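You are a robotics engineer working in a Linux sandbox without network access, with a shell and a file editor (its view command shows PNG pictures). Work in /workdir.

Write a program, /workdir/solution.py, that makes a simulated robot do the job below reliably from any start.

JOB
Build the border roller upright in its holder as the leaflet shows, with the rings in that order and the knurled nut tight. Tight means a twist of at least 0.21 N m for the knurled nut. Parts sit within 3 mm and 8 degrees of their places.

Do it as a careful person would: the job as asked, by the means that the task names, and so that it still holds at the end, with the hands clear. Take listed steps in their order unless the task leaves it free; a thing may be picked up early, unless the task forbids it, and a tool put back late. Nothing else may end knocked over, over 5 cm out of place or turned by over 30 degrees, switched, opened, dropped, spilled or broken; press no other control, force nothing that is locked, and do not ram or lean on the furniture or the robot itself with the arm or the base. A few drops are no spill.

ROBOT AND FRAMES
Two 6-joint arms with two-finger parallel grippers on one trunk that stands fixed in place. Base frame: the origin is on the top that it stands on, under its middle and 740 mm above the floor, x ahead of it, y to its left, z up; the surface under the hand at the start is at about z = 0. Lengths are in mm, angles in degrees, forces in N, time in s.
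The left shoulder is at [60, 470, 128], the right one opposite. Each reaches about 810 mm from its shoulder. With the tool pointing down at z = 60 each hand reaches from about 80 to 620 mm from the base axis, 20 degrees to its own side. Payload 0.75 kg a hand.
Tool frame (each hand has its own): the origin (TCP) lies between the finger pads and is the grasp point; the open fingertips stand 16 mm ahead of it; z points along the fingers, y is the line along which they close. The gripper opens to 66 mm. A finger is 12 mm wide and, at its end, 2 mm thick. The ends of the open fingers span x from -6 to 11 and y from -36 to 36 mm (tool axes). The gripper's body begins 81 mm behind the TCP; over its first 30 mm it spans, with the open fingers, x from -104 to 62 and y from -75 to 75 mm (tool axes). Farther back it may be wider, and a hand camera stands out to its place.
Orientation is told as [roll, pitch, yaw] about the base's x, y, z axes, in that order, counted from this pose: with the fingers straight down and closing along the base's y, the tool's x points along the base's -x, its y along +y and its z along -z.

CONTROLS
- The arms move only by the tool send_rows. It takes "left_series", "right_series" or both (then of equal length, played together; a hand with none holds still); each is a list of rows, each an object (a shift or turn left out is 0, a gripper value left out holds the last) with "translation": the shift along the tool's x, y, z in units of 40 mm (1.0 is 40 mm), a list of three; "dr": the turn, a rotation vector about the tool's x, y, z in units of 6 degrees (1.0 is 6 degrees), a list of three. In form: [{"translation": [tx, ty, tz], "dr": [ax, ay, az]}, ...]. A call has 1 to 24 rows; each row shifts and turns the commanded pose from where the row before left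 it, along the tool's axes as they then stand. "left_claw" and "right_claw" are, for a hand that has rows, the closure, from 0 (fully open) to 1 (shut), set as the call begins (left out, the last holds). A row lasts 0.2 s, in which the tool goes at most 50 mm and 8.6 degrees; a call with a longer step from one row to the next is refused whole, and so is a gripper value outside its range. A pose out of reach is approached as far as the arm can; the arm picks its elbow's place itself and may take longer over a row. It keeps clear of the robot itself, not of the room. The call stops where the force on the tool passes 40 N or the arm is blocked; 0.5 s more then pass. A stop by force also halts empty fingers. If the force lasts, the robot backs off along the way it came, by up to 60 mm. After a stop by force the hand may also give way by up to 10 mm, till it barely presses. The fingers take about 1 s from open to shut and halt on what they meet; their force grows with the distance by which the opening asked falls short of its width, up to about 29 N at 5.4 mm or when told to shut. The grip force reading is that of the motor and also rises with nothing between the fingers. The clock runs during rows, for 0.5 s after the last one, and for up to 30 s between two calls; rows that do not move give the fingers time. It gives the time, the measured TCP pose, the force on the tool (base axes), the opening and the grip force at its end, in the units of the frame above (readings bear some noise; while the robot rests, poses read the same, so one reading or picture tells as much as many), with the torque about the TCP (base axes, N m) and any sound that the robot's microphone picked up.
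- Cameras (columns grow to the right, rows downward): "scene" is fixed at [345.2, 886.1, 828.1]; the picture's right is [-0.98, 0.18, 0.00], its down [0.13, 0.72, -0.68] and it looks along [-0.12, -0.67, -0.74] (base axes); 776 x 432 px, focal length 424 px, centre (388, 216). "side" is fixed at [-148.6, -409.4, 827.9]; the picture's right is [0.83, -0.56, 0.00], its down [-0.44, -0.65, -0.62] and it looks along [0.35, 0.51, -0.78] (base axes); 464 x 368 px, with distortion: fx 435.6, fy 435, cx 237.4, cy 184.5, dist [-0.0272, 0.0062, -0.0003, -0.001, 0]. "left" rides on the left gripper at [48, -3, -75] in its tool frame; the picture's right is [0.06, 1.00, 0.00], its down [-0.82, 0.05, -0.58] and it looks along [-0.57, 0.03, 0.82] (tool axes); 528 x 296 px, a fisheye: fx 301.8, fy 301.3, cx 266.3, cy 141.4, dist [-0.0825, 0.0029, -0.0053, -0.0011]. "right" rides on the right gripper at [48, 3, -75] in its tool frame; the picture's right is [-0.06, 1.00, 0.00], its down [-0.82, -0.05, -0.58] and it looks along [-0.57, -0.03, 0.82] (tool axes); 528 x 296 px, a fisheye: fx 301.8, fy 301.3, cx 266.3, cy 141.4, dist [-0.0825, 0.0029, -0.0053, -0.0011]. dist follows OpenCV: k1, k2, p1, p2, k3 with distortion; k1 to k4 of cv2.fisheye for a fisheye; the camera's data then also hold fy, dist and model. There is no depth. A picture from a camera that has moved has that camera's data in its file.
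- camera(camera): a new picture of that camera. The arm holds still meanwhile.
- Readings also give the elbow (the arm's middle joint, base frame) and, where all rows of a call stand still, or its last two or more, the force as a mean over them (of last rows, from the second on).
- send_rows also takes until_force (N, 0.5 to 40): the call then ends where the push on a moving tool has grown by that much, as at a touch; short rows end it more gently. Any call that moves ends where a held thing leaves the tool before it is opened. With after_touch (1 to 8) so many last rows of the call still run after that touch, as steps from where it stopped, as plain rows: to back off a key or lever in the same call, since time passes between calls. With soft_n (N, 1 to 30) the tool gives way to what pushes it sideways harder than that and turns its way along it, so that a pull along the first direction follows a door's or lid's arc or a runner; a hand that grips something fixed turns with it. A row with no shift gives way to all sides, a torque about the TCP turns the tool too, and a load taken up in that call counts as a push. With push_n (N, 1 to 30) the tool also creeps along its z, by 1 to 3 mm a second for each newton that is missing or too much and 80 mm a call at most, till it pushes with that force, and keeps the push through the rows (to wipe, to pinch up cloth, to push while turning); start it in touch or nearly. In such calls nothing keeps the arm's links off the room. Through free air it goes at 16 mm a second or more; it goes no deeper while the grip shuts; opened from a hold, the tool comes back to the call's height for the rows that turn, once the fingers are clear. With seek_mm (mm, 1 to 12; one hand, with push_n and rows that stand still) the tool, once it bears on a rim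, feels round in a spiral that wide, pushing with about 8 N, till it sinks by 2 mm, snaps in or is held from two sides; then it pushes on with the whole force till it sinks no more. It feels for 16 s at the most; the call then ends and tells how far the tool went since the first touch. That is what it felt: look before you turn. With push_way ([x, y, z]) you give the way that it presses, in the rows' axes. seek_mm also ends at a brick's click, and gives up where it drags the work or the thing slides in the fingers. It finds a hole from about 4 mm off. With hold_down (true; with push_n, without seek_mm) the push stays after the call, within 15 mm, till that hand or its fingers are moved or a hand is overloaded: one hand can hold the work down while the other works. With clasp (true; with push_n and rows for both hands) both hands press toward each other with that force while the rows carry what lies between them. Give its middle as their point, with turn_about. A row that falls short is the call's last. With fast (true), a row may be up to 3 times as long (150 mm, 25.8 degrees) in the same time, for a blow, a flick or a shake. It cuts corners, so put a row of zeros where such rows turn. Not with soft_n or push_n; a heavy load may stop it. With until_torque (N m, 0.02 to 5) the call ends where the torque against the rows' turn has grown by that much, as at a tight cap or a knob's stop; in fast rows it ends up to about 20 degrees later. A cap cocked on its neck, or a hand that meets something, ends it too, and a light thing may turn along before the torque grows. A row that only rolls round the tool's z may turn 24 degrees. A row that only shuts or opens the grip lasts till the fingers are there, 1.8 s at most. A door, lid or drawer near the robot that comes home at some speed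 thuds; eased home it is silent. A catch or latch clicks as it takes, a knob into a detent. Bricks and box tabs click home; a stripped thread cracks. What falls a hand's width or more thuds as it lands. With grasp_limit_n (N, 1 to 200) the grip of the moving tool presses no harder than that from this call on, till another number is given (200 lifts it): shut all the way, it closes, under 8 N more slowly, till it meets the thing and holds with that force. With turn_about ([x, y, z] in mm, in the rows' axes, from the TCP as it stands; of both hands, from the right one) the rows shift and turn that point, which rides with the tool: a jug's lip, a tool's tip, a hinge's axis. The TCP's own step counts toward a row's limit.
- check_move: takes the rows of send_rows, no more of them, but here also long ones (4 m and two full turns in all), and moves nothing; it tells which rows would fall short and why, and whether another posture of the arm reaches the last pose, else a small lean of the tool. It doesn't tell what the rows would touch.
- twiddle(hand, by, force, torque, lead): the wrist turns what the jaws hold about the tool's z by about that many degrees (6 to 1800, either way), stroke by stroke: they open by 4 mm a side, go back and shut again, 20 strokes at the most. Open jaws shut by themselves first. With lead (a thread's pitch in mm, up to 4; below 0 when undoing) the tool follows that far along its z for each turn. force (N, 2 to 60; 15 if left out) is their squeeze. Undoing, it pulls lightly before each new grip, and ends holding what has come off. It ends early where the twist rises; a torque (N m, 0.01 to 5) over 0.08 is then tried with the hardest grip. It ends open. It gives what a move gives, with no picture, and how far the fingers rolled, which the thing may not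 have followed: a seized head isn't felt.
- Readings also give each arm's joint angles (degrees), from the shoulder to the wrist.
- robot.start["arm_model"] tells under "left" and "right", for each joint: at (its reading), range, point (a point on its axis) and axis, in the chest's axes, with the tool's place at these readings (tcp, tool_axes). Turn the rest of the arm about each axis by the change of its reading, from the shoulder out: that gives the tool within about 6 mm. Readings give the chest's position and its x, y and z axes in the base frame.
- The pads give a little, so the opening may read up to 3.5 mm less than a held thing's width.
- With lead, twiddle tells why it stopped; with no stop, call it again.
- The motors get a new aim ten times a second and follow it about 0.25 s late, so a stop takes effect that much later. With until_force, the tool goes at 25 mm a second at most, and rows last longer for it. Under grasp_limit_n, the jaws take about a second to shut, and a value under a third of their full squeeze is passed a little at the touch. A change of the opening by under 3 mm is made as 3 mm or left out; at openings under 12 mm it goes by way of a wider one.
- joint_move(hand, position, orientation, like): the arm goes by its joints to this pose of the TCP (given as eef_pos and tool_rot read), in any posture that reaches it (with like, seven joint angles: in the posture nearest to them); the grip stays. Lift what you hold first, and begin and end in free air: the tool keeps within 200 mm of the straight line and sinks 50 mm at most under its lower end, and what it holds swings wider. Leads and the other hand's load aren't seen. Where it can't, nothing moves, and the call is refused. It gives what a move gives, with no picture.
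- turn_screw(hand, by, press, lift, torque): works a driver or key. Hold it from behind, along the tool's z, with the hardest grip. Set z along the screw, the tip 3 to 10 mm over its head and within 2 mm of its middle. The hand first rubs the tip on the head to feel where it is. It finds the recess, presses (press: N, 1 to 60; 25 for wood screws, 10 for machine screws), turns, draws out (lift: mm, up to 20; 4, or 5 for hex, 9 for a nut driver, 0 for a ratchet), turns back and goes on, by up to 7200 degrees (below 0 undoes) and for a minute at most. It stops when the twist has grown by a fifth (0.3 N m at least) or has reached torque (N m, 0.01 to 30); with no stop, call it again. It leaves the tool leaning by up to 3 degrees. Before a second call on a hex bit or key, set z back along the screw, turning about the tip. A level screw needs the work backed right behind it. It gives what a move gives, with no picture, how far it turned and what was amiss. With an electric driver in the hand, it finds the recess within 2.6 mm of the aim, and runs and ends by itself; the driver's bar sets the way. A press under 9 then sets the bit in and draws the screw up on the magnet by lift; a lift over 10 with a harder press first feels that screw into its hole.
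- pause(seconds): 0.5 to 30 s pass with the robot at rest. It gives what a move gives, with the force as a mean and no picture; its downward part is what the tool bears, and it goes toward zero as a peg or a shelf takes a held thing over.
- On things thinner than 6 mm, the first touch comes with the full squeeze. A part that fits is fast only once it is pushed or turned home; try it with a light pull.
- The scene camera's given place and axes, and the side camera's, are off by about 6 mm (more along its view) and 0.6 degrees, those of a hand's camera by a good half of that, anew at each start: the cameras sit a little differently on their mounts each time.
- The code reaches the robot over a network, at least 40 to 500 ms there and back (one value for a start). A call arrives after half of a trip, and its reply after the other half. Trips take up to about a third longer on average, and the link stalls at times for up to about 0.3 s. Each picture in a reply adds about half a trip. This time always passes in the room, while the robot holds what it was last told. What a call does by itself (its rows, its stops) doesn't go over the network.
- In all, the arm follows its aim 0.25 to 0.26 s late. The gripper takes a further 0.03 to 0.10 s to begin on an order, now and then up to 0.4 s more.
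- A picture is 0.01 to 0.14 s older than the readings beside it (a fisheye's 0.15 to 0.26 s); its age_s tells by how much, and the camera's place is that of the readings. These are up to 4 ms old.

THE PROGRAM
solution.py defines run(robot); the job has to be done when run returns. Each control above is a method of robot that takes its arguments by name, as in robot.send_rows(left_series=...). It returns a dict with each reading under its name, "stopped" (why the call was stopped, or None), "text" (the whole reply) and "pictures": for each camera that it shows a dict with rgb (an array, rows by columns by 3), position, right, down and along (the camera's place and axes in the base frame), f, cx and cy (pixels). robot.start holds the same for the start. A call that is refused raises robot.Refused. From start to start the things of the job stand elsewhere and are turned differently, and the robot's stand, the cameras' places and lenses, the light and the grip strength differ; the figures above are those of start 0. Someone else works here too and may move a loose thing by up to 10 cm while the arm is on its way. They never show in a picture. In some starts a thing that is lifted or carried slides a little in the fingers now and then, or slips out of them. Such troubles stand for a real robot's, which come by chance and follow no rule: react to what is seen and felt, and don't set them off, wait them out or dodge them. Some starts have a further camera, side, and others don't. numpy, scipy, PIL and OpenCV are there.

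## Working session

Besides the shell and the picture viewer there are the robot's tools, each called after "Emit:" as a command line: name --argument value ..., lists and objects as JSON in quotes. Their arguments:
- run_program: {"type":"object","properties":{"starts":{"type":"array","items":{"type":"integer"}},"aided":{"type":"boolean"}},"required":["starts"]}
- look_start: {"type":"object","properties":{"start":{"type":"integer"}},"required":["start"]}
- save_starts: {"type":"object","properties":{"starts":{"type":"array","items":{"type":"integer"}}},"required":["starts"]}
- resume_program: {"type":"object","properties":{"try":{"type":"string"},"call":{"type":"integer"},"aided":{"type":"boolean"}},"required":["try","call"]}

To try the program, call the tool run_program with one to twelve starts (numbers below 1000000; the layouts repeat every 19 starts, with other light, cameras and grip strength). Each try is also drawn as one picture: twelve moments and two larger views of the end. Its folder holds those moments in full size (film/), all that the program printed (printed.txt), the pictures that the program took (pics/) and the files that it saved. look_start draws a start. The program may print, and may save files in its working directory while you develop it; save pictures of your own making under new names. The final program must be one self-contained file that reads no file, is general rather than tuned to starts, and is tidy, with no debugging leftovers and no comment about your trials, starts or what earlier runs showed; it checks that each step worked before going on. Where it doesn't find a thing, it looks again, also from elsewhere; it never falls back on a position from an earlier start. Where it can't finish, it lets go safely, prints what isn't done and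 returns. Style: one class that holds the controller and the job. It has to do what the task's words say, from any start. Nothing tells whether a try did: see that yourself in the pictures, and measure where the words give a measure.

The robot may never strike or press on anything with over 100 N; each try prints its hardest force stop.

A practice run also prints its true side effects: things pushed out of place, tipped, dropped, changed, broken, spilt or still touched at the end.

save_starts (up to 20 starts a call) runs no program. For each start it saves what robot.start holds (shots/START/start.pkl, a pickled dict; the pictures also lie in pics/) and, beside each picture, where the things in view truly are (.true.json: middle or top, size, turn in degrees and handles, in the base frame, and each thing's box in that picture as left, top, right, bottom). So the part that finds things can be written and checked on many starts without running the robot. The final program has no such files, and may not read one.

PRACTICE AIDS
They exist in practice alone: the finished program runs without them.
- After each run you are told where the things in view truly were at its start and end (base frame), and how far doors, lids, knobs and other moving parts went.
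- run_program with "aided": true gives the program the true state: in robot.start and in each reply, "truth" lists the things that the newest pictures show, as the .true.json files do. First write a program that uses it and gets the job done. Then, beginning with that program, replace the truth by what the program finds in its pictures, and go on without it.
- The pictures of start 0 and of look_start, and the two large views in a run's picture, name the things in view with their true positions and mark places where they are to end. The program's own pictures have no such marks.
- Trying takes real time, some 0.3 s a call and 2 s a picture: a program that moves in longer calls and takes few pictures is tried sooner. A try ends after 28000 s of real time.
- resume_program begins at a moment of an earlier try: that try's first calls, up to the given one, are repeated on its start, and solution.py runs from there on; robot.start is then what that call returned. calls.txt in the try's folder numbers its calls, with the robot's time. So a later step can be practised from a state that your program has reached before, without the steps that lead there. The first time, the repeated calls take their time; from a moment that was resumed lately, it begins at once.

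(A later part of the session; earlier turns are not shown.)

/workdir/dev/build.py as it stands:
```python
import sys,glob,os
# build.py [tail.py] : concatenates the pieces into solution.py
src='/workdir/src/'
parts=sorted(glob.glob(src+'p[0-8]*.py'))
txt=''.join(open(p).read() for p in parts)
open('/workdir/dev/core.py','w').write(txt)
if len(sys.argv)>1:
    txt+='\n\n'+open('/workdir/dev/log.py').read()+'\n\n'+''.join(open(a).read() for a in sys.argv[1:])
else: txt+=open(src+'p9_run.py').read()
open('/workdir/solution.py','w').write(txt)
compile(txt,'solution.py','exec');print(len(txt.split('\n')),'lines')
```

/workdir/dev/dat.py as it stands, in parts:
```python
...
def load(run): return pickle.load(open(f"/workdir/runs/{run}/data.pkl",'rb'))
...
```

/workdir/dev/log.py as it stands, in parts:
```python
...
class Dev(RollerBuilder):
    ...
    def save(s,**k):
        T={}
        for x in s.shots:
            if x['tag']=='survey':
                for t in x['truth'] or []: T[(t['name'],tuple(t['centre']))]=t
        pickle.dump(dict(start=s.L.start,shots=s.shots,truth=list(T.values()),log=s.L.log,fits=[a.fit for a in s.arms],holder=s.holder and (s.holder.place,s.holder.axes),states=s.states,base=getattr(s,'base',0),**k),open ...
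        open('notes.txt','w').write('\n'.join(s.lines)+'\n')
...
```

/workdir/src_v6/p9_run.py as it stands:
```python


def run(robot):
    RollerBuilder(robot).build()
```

```bash
cd /workdir; cat dev/t5.py; cat dev/log.py; ls runs/029_start68 | head -20; ls runs/029_start68/pics | wc -l
```

```text
def run(robot):
    b=Dev(robot);t0=time.time()
    try: b.build()
    except Exception: b.say(traceback.format_exc());print('CRASH')
    b.say('real',time.time()-t0,'cpu',time.process_time());b.save()
import pickle,time,traceback
np.set_printoptions(precision=1,suppress=True,linewidth=200)
class Logged:
    def __init__(s,robot):
        s.r=robot;s.start=robot.start;s.Refused=robot.Refused;s.log=[];s.truth={};s.dev=None
    def __getattr__(s,name):
        def f(**k):
            o=getattr(s.r,name)(**k)
            if o.get('truth'): s.truth=o['truth']
            s.log.append((name,k,{a:b for a,b in o.items() if a!='pictures'}))
            odd=[l for l in o['text'].split('\n') if l and not l.startswith(('left_','right_','chest','clock','left joints','right joints','truth')) and not l.strip().startswith('stops so far')]
            if (odd or o.get('stopped')) and name not in('camera',) and s.dev: s.dev.say('!!',name,o.get('stopped'),' / '.join(odd)[:330])
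            return o
        return f
TN={'dot ring':'blue ring','diamond ring':'red ring','bar ring':'yellow ring','cross ring':'green ring','knurled nut':'nut'}
def short(x):
    if isinstance(x,(float,np.floating)): return '%.2f'%x
    if isinstance(x,SimpleNamespace): return getattr(x,'name','ns')
    if isinstance(x,np.ndarray) and x.ndim>1: return 'M'
    if isinstance(x,(list,tuple)): return '('+','.join(short(y) for y in x)+')'
    return str(x)
class Dev(RollerBuilder):
    def __init__(s,robot):
        s.L=Logged(robot);s.shots=[];s.tag='survey';s.lines=[];s.depth=0;s.states={};super().__init__(s.L);s.L.dev=s
    def say(s,*a): s.lines.append('[%d|%d] '%(len(s.L.log),len(s.shots))+' '*s.depth+' '.join(short(x) for x in a))
    def photograph(s,arm):
        v=super().photograph(arm)
        s.shots.append(dict(hand=arm.name,tag=s.tag,pic=dict(rgb=v.rgb),read=v.read,now={k:x for k,x in s.now.items() if k!='pictures'},truth=s.L.truth,call=len(s.L.log),fit=arm.fit.copy(),rising=arm.rising.copy(),things=s.state(),held=arm.held and (arm.held.name,arm.grip)));return v
    def state(s): return [(t.name,t.place.copy(),t.axes.copy()) for t in s.loose if t is not None]
    def true(s,t):
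        "truth minus belief, relative to the holder, for a thing"
        T=[x for x in s.L.truth or [] if TN.get(x['name'],x['name'])==t.name]
        if not T: return ''
        h=np.round(s.holder.place/10)*10;h=np.array([180+50*round((h[0]-180)/50),50*round(h[1]/50),0])
        mid=t.place+t.axes[:,2]*t.height/2-s.holder.place+h
        x=min(T,key=lambda x:norm(x['centre']-mid))
        return 'TRUE-EST %s dyaw %.0f tilt %s/%.1f'%(x['centre']-mid,wrap(x['yaw']-heading(t.axes[:,0])+heading(s.holder.axes[:,0]),90),x['tilt'],lean(t.axes[:,2]))
    def snapshot(s):
        th=lambda t:(t.name,t.place,t.axes)
        return dict(arms=[dict(fit=a.fit,aim=a.aim,rising=a.rising,extra_lag=a.extra_lag.copy(),sight=a.sight,grip=a.grip,mount=a.mount,held=a.held and th(a.held)) for a in s.arms],holder=(s.holder.place,s.holder.axes),spindle=s.spindle and th(s.spindle),loose=[th(t) for t in s.loose],stack=[th(t) for t in s.stack],leaflet=(s.fixtures[1].place,s.fixtures[1].axes) if hasattr(s.fixtures[1],'place') else None)
    def save(s,**k):
        T={}
        for x in s.shots:
            if x['tag']=='survey':
                for t in x['truth'] or []: T[(t['name'],tuple(t['centre']))]=t
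        pickle.dump(dict(start=s.L.start,shots=s.shots,truth=list(T.values()),log=s.L.log,fits=[a.fit for a in s.arms],holder=s.holder and (s.holder.place,s.holder.axes),states=s.states,base=getattr(s,'base',0),**k),open('data.pkl','wb'))
        open('notes.txt','w').write('\n'.join(s.lines)+'\n')
def trace(name,before=None,after=None):
    base=getattr(RollerBuilder,name)
    def f(s,*a,**k):
        m=before(s,*a) if before else None
        s.depth+=1
        try: r=base(s,*a,**k)
        finally: s.depth-=1
        x=after(s,r,m,*a) if after else [r]
        if x is not None: s.say(name,*x)
        return r
    setattr(Dev,name,f)
def _err(s,arm,tcp): return s.pose(arm)[0]-tcp
def _add(s,name):
    s.tag=name;s.say('=====',name);s.states[len(s.L.log)]=s.snapshot()
trace('add',_add,lambda s,r,m,*a:None)
trace('survey',None,lambda s,r,m:[s.holder.place,[t.name for t in s.loose],s.arms[0].fit,s.arms[1].fit])
trace('calibrate');trace('check_stack');trace('height_over_stack',lambda s,*a:len(s.shots),lambda s,r,m,arm,p:[r,'views',len(s.shots)-m,s.true(p)])
trace('plan',lambda s,*a:time.time(),lambda s,r,m,*a:[r.thing.place,r.cost,'%.1fs'%(time.time()-m)]+([r.arm.name,'lean',lean((r.thing.axes@r.grip[1])[:,2]),'relay',r.relay and r.relay[0]] if np.isfinite(r.cost) else []))
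trace('confirm',lambda s,t,v:t.place,lambda s,r,m,t,v:[r,support(t,[v]),t.place-m,s.true(t)])
trace('settle',lambda s,*a:len(s.L.log),lambda s,r,m,arm,tcp,*a:[len(s.L.log)-m,_err(s,arm,tcp)])
trace('lower',lambda s,*a:len(s.L.log),lambda s,r,m,arm,tcp,*a:[len(s.L.log)-m,'z',tcp[2],_err(s,arm,tcp),'F',np.array(s.now[arm.name+'_ft_force'])])
trace('measure_held',lambda s,arm:s.carried(arm),lambda s,r,m,arm:[r>0,r,arm.opening]+(['moved',(arm.held.place-m[0])@s.pose(arm)[1],'tilt',to_vector(arm.held.axes@m[1].T)@s.pose(arm)[1],s.true(arm.held)] if r else []))
trace('travel',None,lambda s,r,m,arm,goal,*a:None if r else ['FAILED',arm.name,s.joints(arm),goal])
trace('ease_in',None,lambda s,r,m,*a:None if r else ['FAILED'])
trace('search',None,lambda s,r,m,p:[p,[t.name for t in s.loose]])
trace('twist',None,lambda s,r,m,arm,n=1:[n,r,'j6 %.0f'%arm.read[5],'z %.1f'%s.pose(arm)[0][2],arm.opening] if n>1 else None)
trace('regrip',lambda s,*a:s.states.__setitem__(len(s.L.log),s.snapshot()),lambda s,r,m,arm,w:[r,s.pose(arm)[0]-s.holder.place,arm.opening,s.now[arm.name+'_gripper_force']])
for n in('stroke','tighten','screw_on','pick','set_down','empty_hand','seat_spindle','thread','lowest_reach'): trace(n)
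def _hover(s,r,m,arm):
    s.states[len(s.L.log)]=s.snapshot();return [r is not None,s.joints(arm)]
trace('hover',None,_hover)
trace('locate_stud',lambda s,v:s.spindle.place,lambda s,r,m,v:[s.spindle.place-m]);trace('start_nut',None,lambda s,r,m,arm:[r,s.carried(arm)[0]-s.rim()]);trace('creep',lambda s,*a:len(s.L.log),lambda s,r,m,arm,tcp,f:[len(s.L.log)-m,r,_err(s,arm,tcp),'F',np.array(s.now[arm.name+'_ft_force'])])
def make(name,place,axes): return new_spindle(place,axes) if name=='spindle' else new_part(name,place,axes)
def restore(s,S):
    for a,d in zip(s.arms,S['arms']):
        for k,v in d.items(): setattr(a,k,v)
        a.held=d['held'] and make(*d['held'])
    s.holder=new_holder(*S['holder']);s.spindle=S['spindle'] and make(*S['spindle']);s.loose=[make(*t) for t in S['loose']];s.stack=[make(*t) for t in S['stack']]
    place,sl=S['leaflet'];axes=sl@turn(1,-LEAFLET_SLANT)
    leaf=SimpleNamespace(place=place,axes=sl,solids=[slab(place+sl@[60,0,150],sl,np.array([64,216,156])),slab(place+axes@[120,0,20],axes,np.array([90,216,20]))])
    s.fixtures=[s.holder,leaf,SimpleNamespace(solids=[slab(s.holder.place+[80,150,0],np.eye(3),np.array([36,36,32]))])]+([s.spindle] if s.spindle else [])
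def last_reply(D,n): return [l[2] for l in D['log'][:n] if 'left_tool_rot' in l[2]][-1]
def resumed(robot,runs):
    "runs: {(run,call)}; picks the one whose readings match"
    now=robot.start if 'left_eef_pos' in robot.start else robot.pause(seconds=0.5)
    for run,call in runs:
        D=pickle.load(open(f'/workdir/runs/{run}/data.pkl','rb'));n=call-D.get('base',0);L=last_reply(D,n)
        if max(norm(np.subtract(L[k],now[k])) for k in('left_eef_pos','right_eef_pos'))<4: break
    else: raise Exception('no match')
    class R:
        start=D['start'];Refused=robot.Refused
        def __getattr__(s,k): return getattr(robot,k)
    b=Dev(R());restore(b,D['states'][max(k for k in D['states'] if k<=n)]);b.take_readings(now);b.base=call+(now is not robot.start);return b
calls.txt
data.pkl
film
film.png
notes.txt
pics
printed.txt
solution.py
314
```

```bash
cd /workdir; sed -n '/^\[42[0-9]/,/^\[50[0-9]/p' runs/029_start61/notes.txt | cut -c1-200 | head -60; echo; sed -n '/^\[42[0-9]/,/^\[46[0-9]/p' runs/029_start68/notes.txt | cut -c1-200 | head -60; echo; tail -25 runs/029_start63/notes.txt | cut -c1-200;  tail -25 runs/029_start69/notes.txt | cut -c1-200
```

```text
[421|79]    measure_held True 0.94 48.00 moved [-0.9  0.1  1.2] tilt [0.1 0.4 0.4] 
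[423|79]    settle 1 [ 0.4 -0.1 -1.8]
[423|79]   hover True [  65.1   36.6   43.9  -11.6   93.9 -116.7]
[424|79]    lower 1 z 175.94 [ 0.1 -0.2 -0.1] F [ 10.2 -22.    3.5]
[426|79]    lower 2 z 161.94 [-0.5  0.4 -1.9] F [  9.3 -19.4   4.4]
[427|79]    lower 1 z 151.94 [-0.   0.4 -2.3] F [-1.9  5.   1.1]
[427|79]   lowest_reach 128.00
[428|79]   lower 1 z 145.94 [ 0.2  0.1 -0.6] F [ 2.2 -4.5  6.5]
[434|80]    height_over_stack 0.31 views 1 
[434|80]   check_stack True
[434|80]  thread True
[434|80] ===== end disc
[434|80]  plan [ 137.8 -119.6    0. ] 3.31 0.4s right lean 0.00 relay None
[439|81]   confirm True 1.00 [-0.3 -0.3  0. ] 
[442|81]   settle 1 [-0.2 -0.4 -0.3]
[443|81]   lower 1 z 17.50 [ 0.1  0.3 -0.1] F [1.3 2.2 4.3]
[446|81]   !! send_rows stopped in row 7 (right hand): the held thing left the tool; the commanded pose is now the measured one stopped in row 7 (right hand): the held thing left the tool; the command
[448|82]   measure_held False 0.00 0.00
[448|82]  pick False
[463|86]   search [ 140.1 -111.2   41. ] (nut,end disc)
[463|86]  empty_hand None
[463|86]  plan [ 135.4 -114.9    0. ] 3.31 0.4s right lean 0.00 relay None
[466|87]   confirm True 1.00 [0.4 0.2 0. ] 
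[468|87]   settle 0 [-0.1 -0.8 -0.3]
[469|87]   lower 1 z 17.50 [-1.   0.   0.8] F [0.7 1.3 4.6]
[474|88]   measure_held True 0.90 49.60 moved [ 0.1 -0.5 -1.2] tilt [ 1.3  0.7 88. ] 
[474|88]  pick True
[477|89]    measure_held True 1.00 49.60 moved [-0.7 -0.1  1.2] tilt [-1.  -2.7  1.4] 
[478|89]    settle 0 [-0.3  0.8  0.6]
[478|89]   hover True [ 59.8  43.2  30.4   1.3 105.1 150.4]
[479|89]    lower 1 z 175.26 [-0.3 -0.   0.6] F [12.4 23.   5.6]
[480|89]    lower 1 z 161.26 [ 0.4 -0.4  0. ] F [10.5 19.9  3.4]
[480|89]   lowest_reach 144.00
[481|89]   lower 1 z 161.26 [ 0.4 -0.3  0.5] F [-11.1 -16.7  -6.7]
[487|90]    height_over_stack 0.18 views 1 
[487|90]   check_stack True
[487|90]  thread True
[487|90] ===== nut
[487|90]  plan [ 544.8 -294.7    0. ] 4.74 0.9s right lean 0.00 relay None
[491|91]   confirm True 1.00 [ 1.5 -1.2  0. ] 
[495|91]   settle 2 [-0.1  0.  -1.3]
[496|91]   lower 1 z 17.50 [ 0.   0.7 -0. ] F [2.7 0.9 3.7]
[501|92]   measure_held True 0.88 31.00 moved [ 0.2 -0.2 -1. ] tilt [  0.7  -1.2 -99.9] 

[421|78]   measure_held True 0.83 49.60 moved [ 0.6  4.  -0.8] tilt [ 0.3 -0.5 89.2] 
[421|78]  pick True
[424|79]    measure_held True 0.84 49.60 moved [-0.3 -0.4  1. ] tilt [-1.1  0.8 -0.7] 
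[426|79]    settle 1 [-0.2  0.  -0.9]
[426|79]   hover True [ 68.7  -3.2 101.1   0.8  81.6  -2.3]
[427|79]    lower 1 z 175.23 [ 0.2 -0.2 -0.3] F [ 0.7 -1.2  2.9]
[428|79]    lower 1 z 161.23 [-0.2  0.1 -0.7] F [ 0.6 -0.7  5.9]
[428|79]   lowest_reach 144.00
[429|79]   lower 1 z 161.23 [-0.7  0.6 -0.6] F [  4.9 -10.7   1.4]
[435|80]    height_over_stack -0.86 views 1 
[435|80]   check_stack True
[435|80]  thread True
[435|80] ===== nut
[435|80]  plan [ 201.  -215.8    0. ] 9.94 2.3s right lean 0.00 relay [190.   0.   0.]
[439|81]   confirm True 0.95 [ 0.5 -1.   0. ] 
[443|81]   settle 2 [0.  0.1 0. ]
[444|81]   lower 1 z 17.50 [-1.6  0.  -0.7] F [ 1.   1.9 11.3]
[449|82]   measure_held True 0.88 31.00 moved [ 0.9  0.1 -1.7] tilt [-0.2 -0.8 49.5] 
[449|82]  pick True
[452|82]   lower 2 z 14.19 [-1.8 -1.6  2.1] F [-1.6 -1.4 14.6]
[456|82]  set_down True
[456|82]  plan [190.   0.   0.] 3.16 0.9s left lean 0.00 relay None
[460|83]   confirm True 0.95 [-1.1 -1.7  0. ] 

[633|91]     twist 5 0.20 j6 -5 z 172.8 31.00
[640|91]     twist 5 0.19 j6 25 z 172.6 30.40
[645|91]     twist 5 0.21 j6 35 z 172.9 30.40
[646|91]    stroke (0.19,True)
[651|91]     settle 3 [-0.4 -0.1  1. ]
[652|91]    regrip True [  1.1  -2.  176.3] 31.10 21.10
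[658|91]     twist 5 0.15 j6 -145 z 177.0 31.10
[663|91]     twist 5 0.17 j6 -136 z 177.2 30.80
[668|91]     twist 5 0.21 j6 -126 z 177.2 31.00
[673|91]     twist 5 0.21 j6 -116 z 177.4 30.80
[678|91]     twist 5 0.22 j6 -106 z 177.7 31.10
[684|91]     twist 5 0.31 j6 -86 z 177.9 30.80
[689|91]     twist 5 0.19 j6 -76 z 178.1 30.80
[694|91]     twist 5 0.27 j6 -66 z 178.0 30.80
[699|91]     twist 5 0.18 j6 -56 z 178.3 31.10
[704|91]     twist 5 0.15 j6 -45 z 178.3 30.80
[709|91]     twist 5 0.21 j6 -36 z 178.5 30.80
[714|91]     twist 5 0.21 j6 -26 z 178.5 30.40
[715|91]     !! send_rows stopped in row 2 (right hand): the held thing left the tool; the commanded pose is now the measured one stopped in row 2 (right hand): the held thing left the tool; the comma
[715|91]    stroke (0.28,True)
[715|91]   tighten (7,0.28)
[722|92]    height_over_stack 1.03 views 1 
[722|92]   check_stack True
[722|92]  screw_on True
[723|92] real 1482.45 cpu 61.86
[719|91]     twist 5 0.13 j6 -94 z 172.3 29.80
[719|91]    stroke (0.16,True)
[723|91]     settle 2 [ 0.  -0.2 -0.9]
[724|91]    regrip True [  0.2   0.8 172. ] 30.60 22.20
[731|91]     twist 5 0.14 j6 -135 z 171.9 30.70
[736|91]     twist 5 0.19 j6 -125 z 171.6 30.70
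[741|91]     twist 5 0.25 j6 -116 z 171.6 30.70
[746|91]     twist 5 0.17 j6 -105 z 171.6 30.10
[747|91]    stroke (0.21,True)
[751|91]     settle 2 [ 0.1 -0.2 -2.3]
[752|91]    regrip True [  1.7   0.9 172. ] 30.90 22.70
[758|91]     twist 5 0.18 j6 -145 z 172.2 30.60
[760|91]    stroke (0.14,True)
[763|91]     settle 1 [ 0.6 -0.7  1.4]
[764|91]    regrip True [  0.  -0. 177.] 30.90 23.20
[770|91]     twist 5 0.13 j6 -145 z 177.1 30.60
[775|91]     twist 5 0.23 j6 -136 z 177.2 30.60
[781|91]     twist 5 0.33 j6 -116 z 177.3 30.70
[786|91]     twist 5 0.14 j6 -105 z 177.6 30.40
[787|91]    stroke (0.29,True)
[787|91]   tighten (7,0.29)
[794|92]    height_over_stack -0.15 views 1 
[794|92]   check_stack True
[794|92]  screw_on True
[795|92] real 1763.43 cpu 49.45
```

```bash
cd /workdir/dev; cat > y1.py <<'E'
import pickle,sys,numpy as np
np.set_printoptions(precision=1,suppress=True,linewidth=200)
from core import *
D=pickle.load(open(f'/workdir/runs/{sys.argv[1]}/data.pkl','rb'))
h=sys.argv[2]
for a,b in zip(sys.argv[3::2],sys.argv[4::2]):
  for i in range(int(a)-1,int(b)):
    n,k,o=D['log'][i]
    if h+'_eef_pos' not in o: print(i+1,n);continue
    rows=k.get(h+'_series')
    print(i+1,n,len(rows or []),{x:y for x,y in k.items() if 'series' not in x},'t %.1f'%o['clock'],np.array(o[h+'_eef_pos']),np.array(o[h+'_tool_rot']),'op',o[h+'_opening'],'gf',o[h+'_gripper_force'],'F',np.array(o[h+'_ft_force']),(o['stopped'] or '')[:30])
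  print()
E
python3 y1.py 029_start68 left 466 473 497 503 528 533 742 749; python3 y1.py 029_start61 right 442 448 468 474; python3 y1.py 029_start65 left 364 378; grep -n "survey" ../runs/029_start68/notes.txt | cut -c1-500
```

```text
466 send_rows 1 {} t 823.5 [186.   -4.4  34.6] [-0.1  1.1  8.8] op 48.6 gf 0.1 F [-2.7  9.8  0.6] 
467 send_rows 7 {} t 825.6 [186.7  -4.2  15.1] [0.  1.  8.8] op 48.6 gf 0.0 F [ 0.4 -1.5  3.3] 
468 send_rows 1 {'grasp_limit_n': 200, 'left_claw': 1.0} t 826.8 [186.7  -4.2  14.9] [0.  1.  8.6] op 30.4 gf 32.9 F [ 1.6 -1.9  4.9] 
469 send_rows 3 {} t 828.0 [186.7  -4.2  14.9] [0.  1.  8.6] op 30.4 gf 33.0 F [ 0.8 -0.6  5.3] 
470 send_rows 7 {} t 830.5 [185.6  -5.5  45.5] [-0.5  0.9  8.5] op 0.0 gf 25.8 F [ 0.5 -4.2  1.1] stopped in row 7 (left hand): 
471 send_rows 1 {} t 831.3 [185.6  -5.4  45.5] [-0.5  0.9  8.5] op 0.0 gf 25.9 F [ 0.6 -4.5  0.7] 
472 camera
473 send_rows 1 {} t 832.4 [187.  -11.1  55.1] [-1.8  0.7  8.5] op 0.0 gf 25.5 F [ 0.8 -1.8 -5.9] 

497 send_rows 8 {} t 884.9 [184.1  -2.3  17.2] [  0.5  -0.8 158.4] op 49.0 gf 0.0 F [-0.9  3.4  3.2] 
498 send_rows 1 {} t 885.7 [184.2  -3.1  15.8] [  0.6  -0.7 158.4] op 49.0 gf 0.1 F [0.4 1.6 2.1] 
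499 send_rows 1 {'grasp_limit_n': 200, 'left_claw': 1.0} t 887.0 [184.6  -2.7  15.2] [  0.5  -0.7 158.5] op 30.4 gf 33.0 F [-2.9  8.7  2.9] 
500 send_rows 3 {} t 888.2 [184.6  -2.7  15.2] [  0.5  -0.7 158.5] op 30.4 gf 32.8 F [-1.9  8.6  3.2] 
501 send_rows 7 {} t 890.5 [184.9  -4.4  46.3] [  0.9  -0.4 158.7] op 0.0 gf 25.7 F [ 1.2 -6.   2.6] stopped in row 7 (left hand): 
502 send_rows 1 {} t 891.3 [184.9  -4.4  46.3] [  0.9  -0.4 158.7] op 0.0 gf 25.6 F [ 1.9 -5.5  1.1] 
503 camera

528 send_rows 1 {} t 946.8 [185.5  -5.1  35.6] [ 0.8  0.3 68.3] op 49.0 gf 0.0 F [-0.6  1.8  2.3] 
529 send_rows 8 {} t 949.2 [185.9  -5.6  16.2] [ 0.7  0.5 68.6] op 49.0 gf 0.1 F [-0.8  1.6  3. ] 
530 send_rows 1 {'grasp_limit_n': 200, 'left_claw': 1.0} t 950.5 [185.8  -5.3  14.9] [ 0.8  0.4 68.9] op 30.4 gf 33.1 F [-0.8  5.   3.2] 
531 send_rows 3 {} t 951.7 [185.8  -5.3  14.9] [ 0.8  0.4 68.9] op 30.4 gf 32.9 F [-1.8  4.2  3.4] 
532 send_rows 7 {} t 954.2 [186.2  -8.1  45.7] [ 0.8  0.6 68.8] op 0.0 gf 26.3 F [ 0.9 -5.1  2. ] stopped in row 7 (left hand): 
533 send_rows 1 {} t 955.0 [186.2  -8.1  45.7] [ 0.8  0.6 68.9] op 0.0 gf 25.6 F [ 0.8 -5.3  0.8] 

742 send_rows 1 {} t 1379.0 [184.8  -5.1  35.4] [ -0.7  -0.4 -81.9] op 49.0 gf 0.2 F [ 1.2 -1.5  3.8] 
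743 send_rows 7 {} t 1381.1 [183.4  -5.6  14.9] [ -1.    0.  -81.3] op 49.0 gf 0.0 F [-1.7  5.4  5.2] 
744 send_rows 1 {'grasp_limit_n': 200, 'left_claw': 1.0} t 1382.3 [188.3  -4.9  14.9] [ -0.9  -0.2 -80.6] op 30.4 gf 32.9 F [0.1 2.8 4.2] 
745 send_rows 3 {} t 1383.5 [188.3  -4.9  14.9] [ -0.9  -0.2 -80.6] op 30.4 gf 32.8 F [1.4 2.4 4.9] 
746 send_rows 7 {} t 1385.6 [182.3  -7.1  44. ] [ -1.2  -0.2 -81.4] op 30.4 gf 33.0 F [ 0.9 -3.2 -7.4] 
747 send_rows 1 {} t 1386.4 [182.3  -7.2  44.3] [ -1.2  -0.3 -81.4] op 30.4 gf 32.7 F [ 2.2 -3.  -7.1] 
748 camera
749 send_rows 24 {} t 1392.3 [185.4  77.3 189.5] [ 0.2  0.9 -0.7] op 30.4 gf 32.6 F [  4.1 -13.6   0.9] 

442 send_rows 1 {} t 797.2 [ 137.7 -119.4   37.4] [   0.5    0.2 -142.5] op 65.8 gf 0.0 F [ 1.6  7.  -5.5] 
443 send_rows 7 {} t 799.2 [ 137.9 -118.7   17.6] [   0.4    0.5 -143. ] op 65.8 gf 0.2 F [1.3 2.2 4.3] 
444 send_rows 1 {'grasp_limit_n': 200, 'right_claw': 1.0} t 800.9 [ 137.1 -119.2   16.8] [   0.3    0.4 -143.2] op 49.6 gf 32.9 F [0.7 2.4 6.1] 
445 send_rows 3 {} t 802.2 [ 137.1 -119.1   16.8] [   0.3    0.4 -143.2] op 49.6 gf 32.7 F [1.2 2.9 6.1] 
446 send_rows 7 {} t 804.6 [ 137.6 -116.2   49.9] [  -0.2    0.5 -142.7] op 0.0 gf 24.7 F [0.6 3.4 0.5] stopped in row 7 (right hand):
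447 send_rows 1 {} t 805.4 [ 137.6 -116.3   49.9] [  -0.2    0.5 -142.7] op 0.0 gf 25.1 F [-0.6  3.3  0.9] 
448 camera

468 send_rows 7 {} t 839.8 [ 139.  -115.    37.4] [  0.4  -0.5 -53.2] op 66.0 gf 0.1 F [0.9 2.  4.7] 
469 send_rows 7 {} t 841.8 [ 138.  -114.1   18.4] [  0.4  -0.1 -53.3] op 66.0 gf 0.0 F [0.7 1.3 4.6] 
470 send_rows 1 {'grasp_limit_n': 200, 'right_claw': 1.0} t 843.4 [ 138.2 -114.7   17.4] [  0.2  -0.3 -53.3] op 49.6 gf 33.3 F [-0.4 -1.   5.4] 
471 send_rows 3 {} t 844.6 [ 138.2 -114.7   17.4] [  0.2  -0.3 -53.3] op 49.6 gf 32.7 F [-0.2 -1.2  5.2] 
472 send_rows 7 {} t 846.6 [ 138.2 -113.2   48.7] [  0.3   0.  -53.6] op 49.6 gf 33.3 F [-0.1  0.3 -7.1] 
473 send_rows 1 {} t 847.5 [ 138.3 -113.    49. ] [  0.4   0.  -53.6] op 49.6 gf 33.0 F [ 0.3  0.6 -7.6] 
474 camera

364 send_rows 6 {} t 763.8 [533.2 344.8  39.3] [  -0.1    6.9 -123.1] op 57.0 gf 0.2 F [ 2.3 -0.7  5.1] 
365 send_rows 8 {} t 766.3 [532.8 348.5  16. ] [  -1.1    6.6 -123. ] op 57.0 gf 0.1 F [-5.6  0.8  3.2] 
366 send_rows 1 {'grasp_limit_n': 200, 'left_claw': 1.0} t 767.8 [534.3 348.   15.8] [  -0.6    6.7 -122.9] op 36.4 gf 32.4 F [ 5.1 -1.7  4.3] 
367 send_rows 3 {} t 769.2 [534.3 348.   15.8] [  -0.6    6.7 -122.8] op 36.4 gf 33.0 F [ 4.2 -2.3  5.3] 
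368 send_rows 8 {} t 771.7 [532.5 347.5  47.8] [  -0.8    6.2 -123.6] op 36.2 gf 32.2 F [ 0.8  0.  -7.3] 
369 send_rows 1 {} t 772.8 [532.9 348.1  48.5] [  -0.7    6.2 -123.6] op 36.2 gf 33.0 F [ 1.7 -0.3 -7.6] 
370 camera
371 send_rows 24 {} t 779.7 [307.8  38.  236.4] [  -1.9    9.1 -147.9] op 36.2 gf 33.1 F [-9.3 17.3 -9.2] 
372 send_rows 4 {} t 781.5 [322.8   5.2 193.8] [  -1.9    8.9 -148.1] op 36.2 gf 33.2 F [-7.5 16.4 -6.2] 
373 send_rows 1 {} t 782.6 [323.    4.9 193.8] [  -1.9    8.9 -148. ] op 36.2 gf 32.5 F [-8.5 14.2 -5.3] 
374 camera
375 send_rows 24 {} t 788.9 [314.8  34.4 218.9] [ -2.3   1.9 -73. ] op 36.0 gf 32.9 F [-10.7  15.7  -9.4] 
376 send_rows 24 {} t 791.5 [318.   31.4 213.6] [ -5.1   3.5 -46.6] op 0.0 gf 23.5 F [ 6.9 -9.4  5.7] stopped in row 7 (left hand): 
377 joint_move 0 {'hand': 'left', 'position': [317.47056702426545, 32.22515941797292, 226.09088522512462], 'like': [57.315243259537695, 35.832437872824585, 0.0, 37.01483434633648, 5.951951678513005, 107.94498077183005, 12.587877670358905], 'orientation': [-5.398718725358196, 1.92202629658987, -46.61413030497574]} t 792.6 [318.   31.5 213.5] [ -5.1   3.5 -46.6] op 0.0 gf 23.0 F [ 5.6 -7.2  3.4] 
378 send_rows 10 {} t 795.5 [335.5  10.4 190.4] [ 3.1 17.1 33. ] op 0.0 gf 22.8 F [ 13.2 -16.5   5.6] 

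2:[132|38] survey [181.  151.7   0. ] (end disc,yellow ring,end disc,blue ring,red ring,nut,spacer,spacer,spacer,green ring,spindle) [-0.  -0.3  0.1 -1.   0.2  1.7 -0.2  0.4 -0.4 -0.7  0.   7.6 -0.2  0.2  0.1] [-0.1 -0.2 -0.1  1.2 -0.9  0.2  0.2 -0.4 -0.1 -2.6  3.4 -6.4  0.3  0.2  0.2]
```

```bash
cd /workdir; sed -n 465,474p runs/029_start68/calls.txt | cut -c1-200; cat runs/029_start68/printed.txt | head -30; ls runs/029_start68/pics | sed -n 170,180p; awk 'length>120' solution.py | wc -l; cat src/*.py | awk 'length>120 {print length": "$0}' | sort -n | tail -50
```

```text
465 822.7 s send_rows
466 823.5 s send_rows
467 825.6 s send_rows
468 826.8 s send_rows
469 828.0 s send_rows
470 830.5 s send_rows
471 831.3 s send_rows
472 831.4 s camera
473 832.4 s send_rows
474 834.0 s send_rows
488_right.png
498_right.json
498_right.png
510_left.json
510_left.png
522_left.json
522_left.png
529_right.json
529_right.png
533_right.json
533_right.png
46
121:             slid = [new_spindle(spindle.place + slide * spindle.axes[:, 2], spindle.axes) for slide in range(-40, 41, 4)]
121:         if snap(seen, self.side_views(arm, seat + 90 * UP, 2), (1, 1, 3, 1, 1, 1)) > 0.5 and norm(seen.place - seat) < 3:
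122:         if snap(disc, [view], (3, 3, 0.5, 0, 0, 0), (8, 4, 2.5)) > 0.5 and norm((disc.place - self.holder.place)[:2]) < 5:
122:         near, far = (circle(radius, level, 40) for level in sorted((0, height), key=lambda level: abs(viewer[2] - level)))
122:         return -np.mean([reply[arm.name + "_torque"] for reply in replies], axis=0) @ forward(arm.side, arm.read)[1][:, 2]
122: SLIDES_IN_HAND = [(0, 0, 0), (4, 0, 0), (-4, 0, 0), (0, 0, -4), (9, 0, 0), (-9, 0, 0), (0, 0, -9), (0, 0, 9), (0, 0, -18)]
123:         """Takes the command through offsets, and turns about an upright line at `about` from the TCP, from where it is."""
123:         return own + np.min([self.roller_cost(arm, thing, (tcps, tools), goal) for goal in self.goals(arm, thing)], axis=0)
123:     dark = seen & (level > 0.25) & (level < 0.8) & (image[..., 2] > 1.12 * image[..., 0]) & (np.ptp(image, axis=-1) < 0.42)
124:             adjust([find_edges(view, holder, reach) for view in views + close], [holder], CALIBRATING, reach / 4, self.arms)
124:             picking += sum(3.0 * (norm(thing.axes @ tools - way.tool).max(-1) < 0.65) for way in failures if way.arm is arm)
124:         for solid in self.obstacles(spare) + [rod(hand, wrist, 130), rod(wrist, elbow, 60), rod(elbow, other.shoulder, 60)]:
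124:         return out + [solid for thing in without(self.fixtures + self.stack + self.loose, *spare) for solid in thing.solids]
125:         """For poses on the table, the least cost of handling a thing there with one of its best grips, and which that is."""
125:         """Turns the nut by one stroke, slowly once it is `snug`; gives the most twist it bore, and whether the pads slipped.
125:         if snap_near(thing, [view], FLAT, SLIDES_ON_TABLE) < 0.55 or thing.name not in names_for(face_colour(thing, [view])):
125:     balls = np.array([[0, 0, height, 9.5] for height in np.linspace(9, STUD_TOP - 9, 11)] + [[0, 0, COLLAR_LOW + 3, COLLAR]])
126:                 views += [self.develop(view) for arm in self.arms for view in self.tour(arm, SURVEY + [swing, 0, 0, 0, 0, 0])]
126:         """Poses on the bare table with room round a thing, and what each costs; a spindle that lies as in `axes` stays so."""
127:             ways.append(SimpleNamespace(cost=picking[i] + rest[i], thing=thing, arm=arm, grip=(tcps[i], tools[i]), relay=None))
127:         """Feels for the stud so lightly that the nut does not tip in the fingers; tells whether it is seen to sink onto it."""
127:         """The least distance to the room and the other arm, as it stands or `parked`; below zero for postures out of reach."""
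128:         """Opens, turns the wrist to an angle and grips the nut on the stud again, with the fingertips clear of the end disc."""
128:         """The axes in which to bring the load to the roller, the nearer to how it is held now the better; None if none does."""
131:         """Runs the nut down till it is tight or the pads keep slipping; gives the strokes that it ran free and the twist borne."""
132:             return snap(thing, [view], (3, 3, 0, 0, 0, 5) if lean(thing.axes[:, 2]) < 5 else (2, 2, 3, 1, 1, 2), (7, 4, 2.5)) > 0.55
133:         pairs = [(view, self.holder) for view in views] + [(view, part) for part in parts for view in in_sight(part.place, views, 5)]
133:         views = self.look_round(arm, self.viewpoints(arm, place * [1, 1, 0], (290, 340), (0, 15, 30, 45), floor=UNKNOWN_TOP - 15), 4)
```

```bash
cd /workdir; cat > solution.py <<'E'
import numpy as np
from PIL import Image
def show(r,tag):
    print(tag,r.get('left_eef_pos'),r.get('left_opening'),r.get('left_gripper_force'),r.get('left_ft_force'),r.get('stopped'),[(t['name'],t['centre'],t.get('tilt'),t.get('yaw')) for t in r.get('truth',[]) if 'nut' in t['name']])
def pic(robot,tag,cam='left'):
    r=robot.camera(camera=cam);Image.fromarray(r['pictures'][cam]['rgb']).save(tag+'.png');show(r,tag)
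def run(robot):
    pic(robot,'d0');pic(robot,'d0s','scene')
    for i in range(8):
        r=robot.send_rows(left_series=[{'translation':[0,0,-0.1]}]);show(r,'lift%d'%i)
        pic(robot,'d%d'%(i+1))
E
```

```text
(no output)
```

Emit:
resume_program --try "029_start68" --call 469 --aided true

```text
start 68: the program ran to its end; ended at 838 s after 18 calls; force stops 0; side effects: wk roller nut is still touched; picture: runs/030_start68/film.png
truly, at the start (base frame, mm): spindle middle [218.0, 251.0, 79.0], turned -52.0 degrees; end disc middle [269.0, 78.0, 5.0], turned 80.0 degrees; dot ring middle [297.0, 202.0, 8.0], turned 148.0 degrees; spacer middle [281.0, 1.0, 5.0], turned -88.0 degrees; diamond ring middle [190.0, -89.0, 8.0], turned 100.0 degrees; spacer middle [109.0, 195.0, 5.0], turned 176.0 degrees; bar ring middle [324.0, -214.0, 8.0], turned -11.0 degrees; spacer middle [233.0, 400.0, 5.0], turned 169.0 degrees; cross ring middle [62.0, 111.0, 8.0], turned 158.0 degrees; end disc middle [126.0, 18.0, 5.0], turned -160.0 degrees; knurled nut middle [198.0, -218.0, 6.0], turned 174.0 degrees; leaflet middle [480.0, 105.0, 133.0], turned -90.0 degrees; spindle block middle [260.0, 300.0, 16.0], turned -90.0 degrees; sealed dye bottle middle [550.0, -250.0, 55.0], turned -93.0 degrees; sealed dye bottle middle [538.0, -315.0, 55.0], turned -92.0 degrees
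truly, at the end (base frame, mm): spindle middle [180.0, 150.0, 89.0], turned -90.0 degrees; end disc middle [180.0, 150.0, 148.0], turned 88.0 degrees; dot ring middle [180.0, 150.0, 58.0], turned 90.0 degrees; spacer middle [180.0, 150.0, 71.0], turned -90.0 degrees; diamond ring middle [180.0, 150.0, 84.0], turned 90.0 degrees; spacer middle [180.0, 150.0, 97.0], turned -180.0 degrees; bar ring middle [180.0, 150.0, 110.0], turned -180.0 degrees; spacer middle [180.0, 150.0, 122.0], turned 180.0 degrees; cross ring middle [180.0, 150.0, 135.0], turned -179.0 degrees; end disc middle [180.0, 150.0, 45.0], turned 180.0 degrees; knurled nut middle [186.0, 2.0, 10.0], turned -137.0 degrees; leaflet middle [480.0, 105.0, 133.0], turned -90.0 degrees; spindle block middle [260.0, 300.0, 16.0], turned -90.0 degrees; sealed dye bottle middle [538.0, -445.0, 55.0], turned -99.0 degrees; sealed dye bottle middle [550.0, -380.0, 55.0], turned -84.0 degrees; sealed dye bottle middle [538.0, -315.0, 55.0], turned -92.0 degrees
d0 None None None None None [('knurled nut', [187.0, -4.0, 6.0], 0, -137.0)]
d0s None None None None None [('knurled nut', [187.0, -4.0, 6.0], 0, -137.0)]
lift0 [186.6, -3.6, 14.8] 30.4 32.6 [0.0, 0.3, 1.1] None [('knurled nut', [187.0, -4.0, 6.0], 0, -137.0)]
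d1 None None None None None [('knurled nut', [187.0, -4.0, 6.0], 0, -137.0)]
lift1 [186.3, -2.6, 14.9] 30.4 32.8 [2.5, -6.9, -1.4] None [('knurled nut', [187.0, -2.0, 6.0], 0, -137.0)]
d2 None None None None None [('knurled nut', [187.0, -2.0, 6.0], 0, -137.0)]
lift2 [186.1, -1.0, 15.2] 30.4 32.7 [1.1, -4.2, -3.7] None [('knurled nut', [186.0, -1.0, 7.0], 1, -137.0)]
d3 None None None None None [('knurled nut', [186.0, -1.0, 7.0], 1, -137.0)]
lift3 [185.4, 0.9, 15.5] 30.4 33.4 [1.9, -4.3, -6.3] None [('knurled nut', [186.0, 1.0, 7.0], 2, -137.0)]
d4 None None None None None [('knurled nut', [186.0, 1.0, 7.0], 2, -137.0)]
lift4 [185.1, 2.3, 17.9] 30.4 32.5 [0.4, -1.6, -7.2] None [('knurled nut', [185.0, 3.0, 9.0], 2, -137.0)]
d5 None None None None None [('knurled nut', [185.0, 3.0, 10.0], 2, -137.0)]
lift5 [185.0, 2.1, 22.0] 30.4 32.5 [0.8, -1.7, -7.9] None [('knurled nut', [185.0, 2.0, 13.0], 2, -137.0)]
d6 None None None None None [('knurled nut', [185.0, 2.0, 13.0], 2, -137.0)]
lift6 [185.0, 1.8, 25.2] 31.4 0.6 [-0.5, -0.5, -6.5] None [('knurled nut', [185.0, 3.0, 6.0], 0, -137.0)]
d7 None None None None None [('knurled nut', [185.0, 2.0, 6.0], 0, -137.0)]
lift7 [184.9, 1.7, 29.5] 30.4 33.0 [0.5, -1.3, -6.8] None [('knurled nut', [186.0, 2.0, 10.0], 0, -137.0)]
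d8 None None None None None [('knurled nut', [186.0, 2.0, 10.0], 0, -137.0)]
```

```bash
cd /workdir; cp -r src src_v7; cat dev/t10.py; cat dev/sub.py; cd dev; python3 build.py; python3 - <<'E'
import ast,re,collections
src=open('/workdir/solution.py').read();t=ast.parse(src)
names=collections.Counter()
for n in ast.walk(t):
    if isinstance(n,ast.Name) and isinstance(n.ctx,ast.Load): names[n.id]+=1
    if isinstance(n,ast.Attribute): names[n.attr]+=1
defs=[]
for n in t.body:
    if isinstance(n,ast.FunctionDef): defs.append(n.name)
    if isinstance(n,ast.ClassDef): defs+=[m.name for m in n.body if isinstance(m,ast.FunctionDef)]
    if isinstance(n,ast.Assign): defs+=[x.id for x in ast.walk(n) if isinstance(x,ast.Name) and isinstance(x.ctx,ast.Store)]
    if isinstance(n,(ast.Import,ast.ImportFrom)): defs+=[a.asname or a.name for a in n.names]
print('unused',[d for d in defs if not names[d]])
for f in ast.walk(t):
    if isinstance(f,ast.FunctionDef):
        st={x.id for x in ast.walk(f) if isinstance(x,ast.Name) and isinstance(x.ctx,ast.Store)}|{a.arg for a in f.args.args}
        ld={x.id for x in ast.walk(f) if isinstance(x,ast.Name) and isinstance(x.ctx,ast.Load)}
        u=st-ld-{'_','self'}
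        if u: print(f.name,u)
for i,l in enumerate(src.split('\n'),1):
    if len(l)>120: print(i,end=' ')
E
```

```text
class Dropper(Dev):
    "practice only: lets chosen parts fall once, somewhere on their way to the roller"
    def __init__(s,robot):
        super().__init__(robot)
        s.rng=np.random.default_rng(int(abs(robot.start['left_eef_pos'][0]*1000+robot.start['right_eef_pos'][1]*10)))
        s.todo=set(s.rng.choice(11,3,replace=False).tolist());s.step=-1;s.armed=False
    def add(s,name):
        s.step+=1;return super().add(name)
    def hover(s,arm):
        s.armed=s.step in s.todo;s.todo.discard(s.step)
        try: return super().hover(arm)
        finally: s.armed=False
    def follow(s,arm,path,free=True,**o):
        if s.armed and arm.held and len(path)>3:
            s.armed=False
            n=int(s.rng.uniform(0.0,0.8)*len(path))+1
            super().follow(arm,path[:n],free,**o)
            s.say('DROP',arm.held.name,s.carried(arm)[0],'holder',s.holder.place)
            s.set_opening(arm,min(arm.opening+12,66));s.set_opening(arm,0)
            s.send(arm,[{}]*3)
            return 'dropped'
        return super().follow(arm,path,free,**o)
    def search(s,place):
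        r=super().search(place)
        s.say('   truth',[(t['name'],np.array(t['centre']),t['tilt']) for t in s.L.truth or [] if TN.get(t['name'],t['name'])==s.tag])
        return r
def run(robot):
    b=Dropper(robot);t0=time.time()
    try: b.build()
    except Exception: b.say(traceback.format_exc());print('CRASH')
    b.say('real',time.time()-t0,'cpu',time.process_time());b.save()
def sub(f,a,b):
    p='/workdir/src/'+f;s=open(p).read();assert s.count(a)==1,(f,s.count(a),a);open(p,'w').write(s.replace(a,b))
def between(f,a,b,new):
    p='/workdir/src/'+f;s=open(p).read();assert s.count(a)==1,(f,s.count(a),a);i=s.index(a);j=s.index(b,i+1) if b else len(s);open(p,'w').write(s[:i]+new+s[j:])
1717 lines
unused ['wrap', '__init__']
438 465 473 522 648 854 921 924 932 1099 1105 1124 1157 1267 1270 1284 1304 1307 1359 1360 1423 1461 1507 1540 1602 1605 1618 1638 
```

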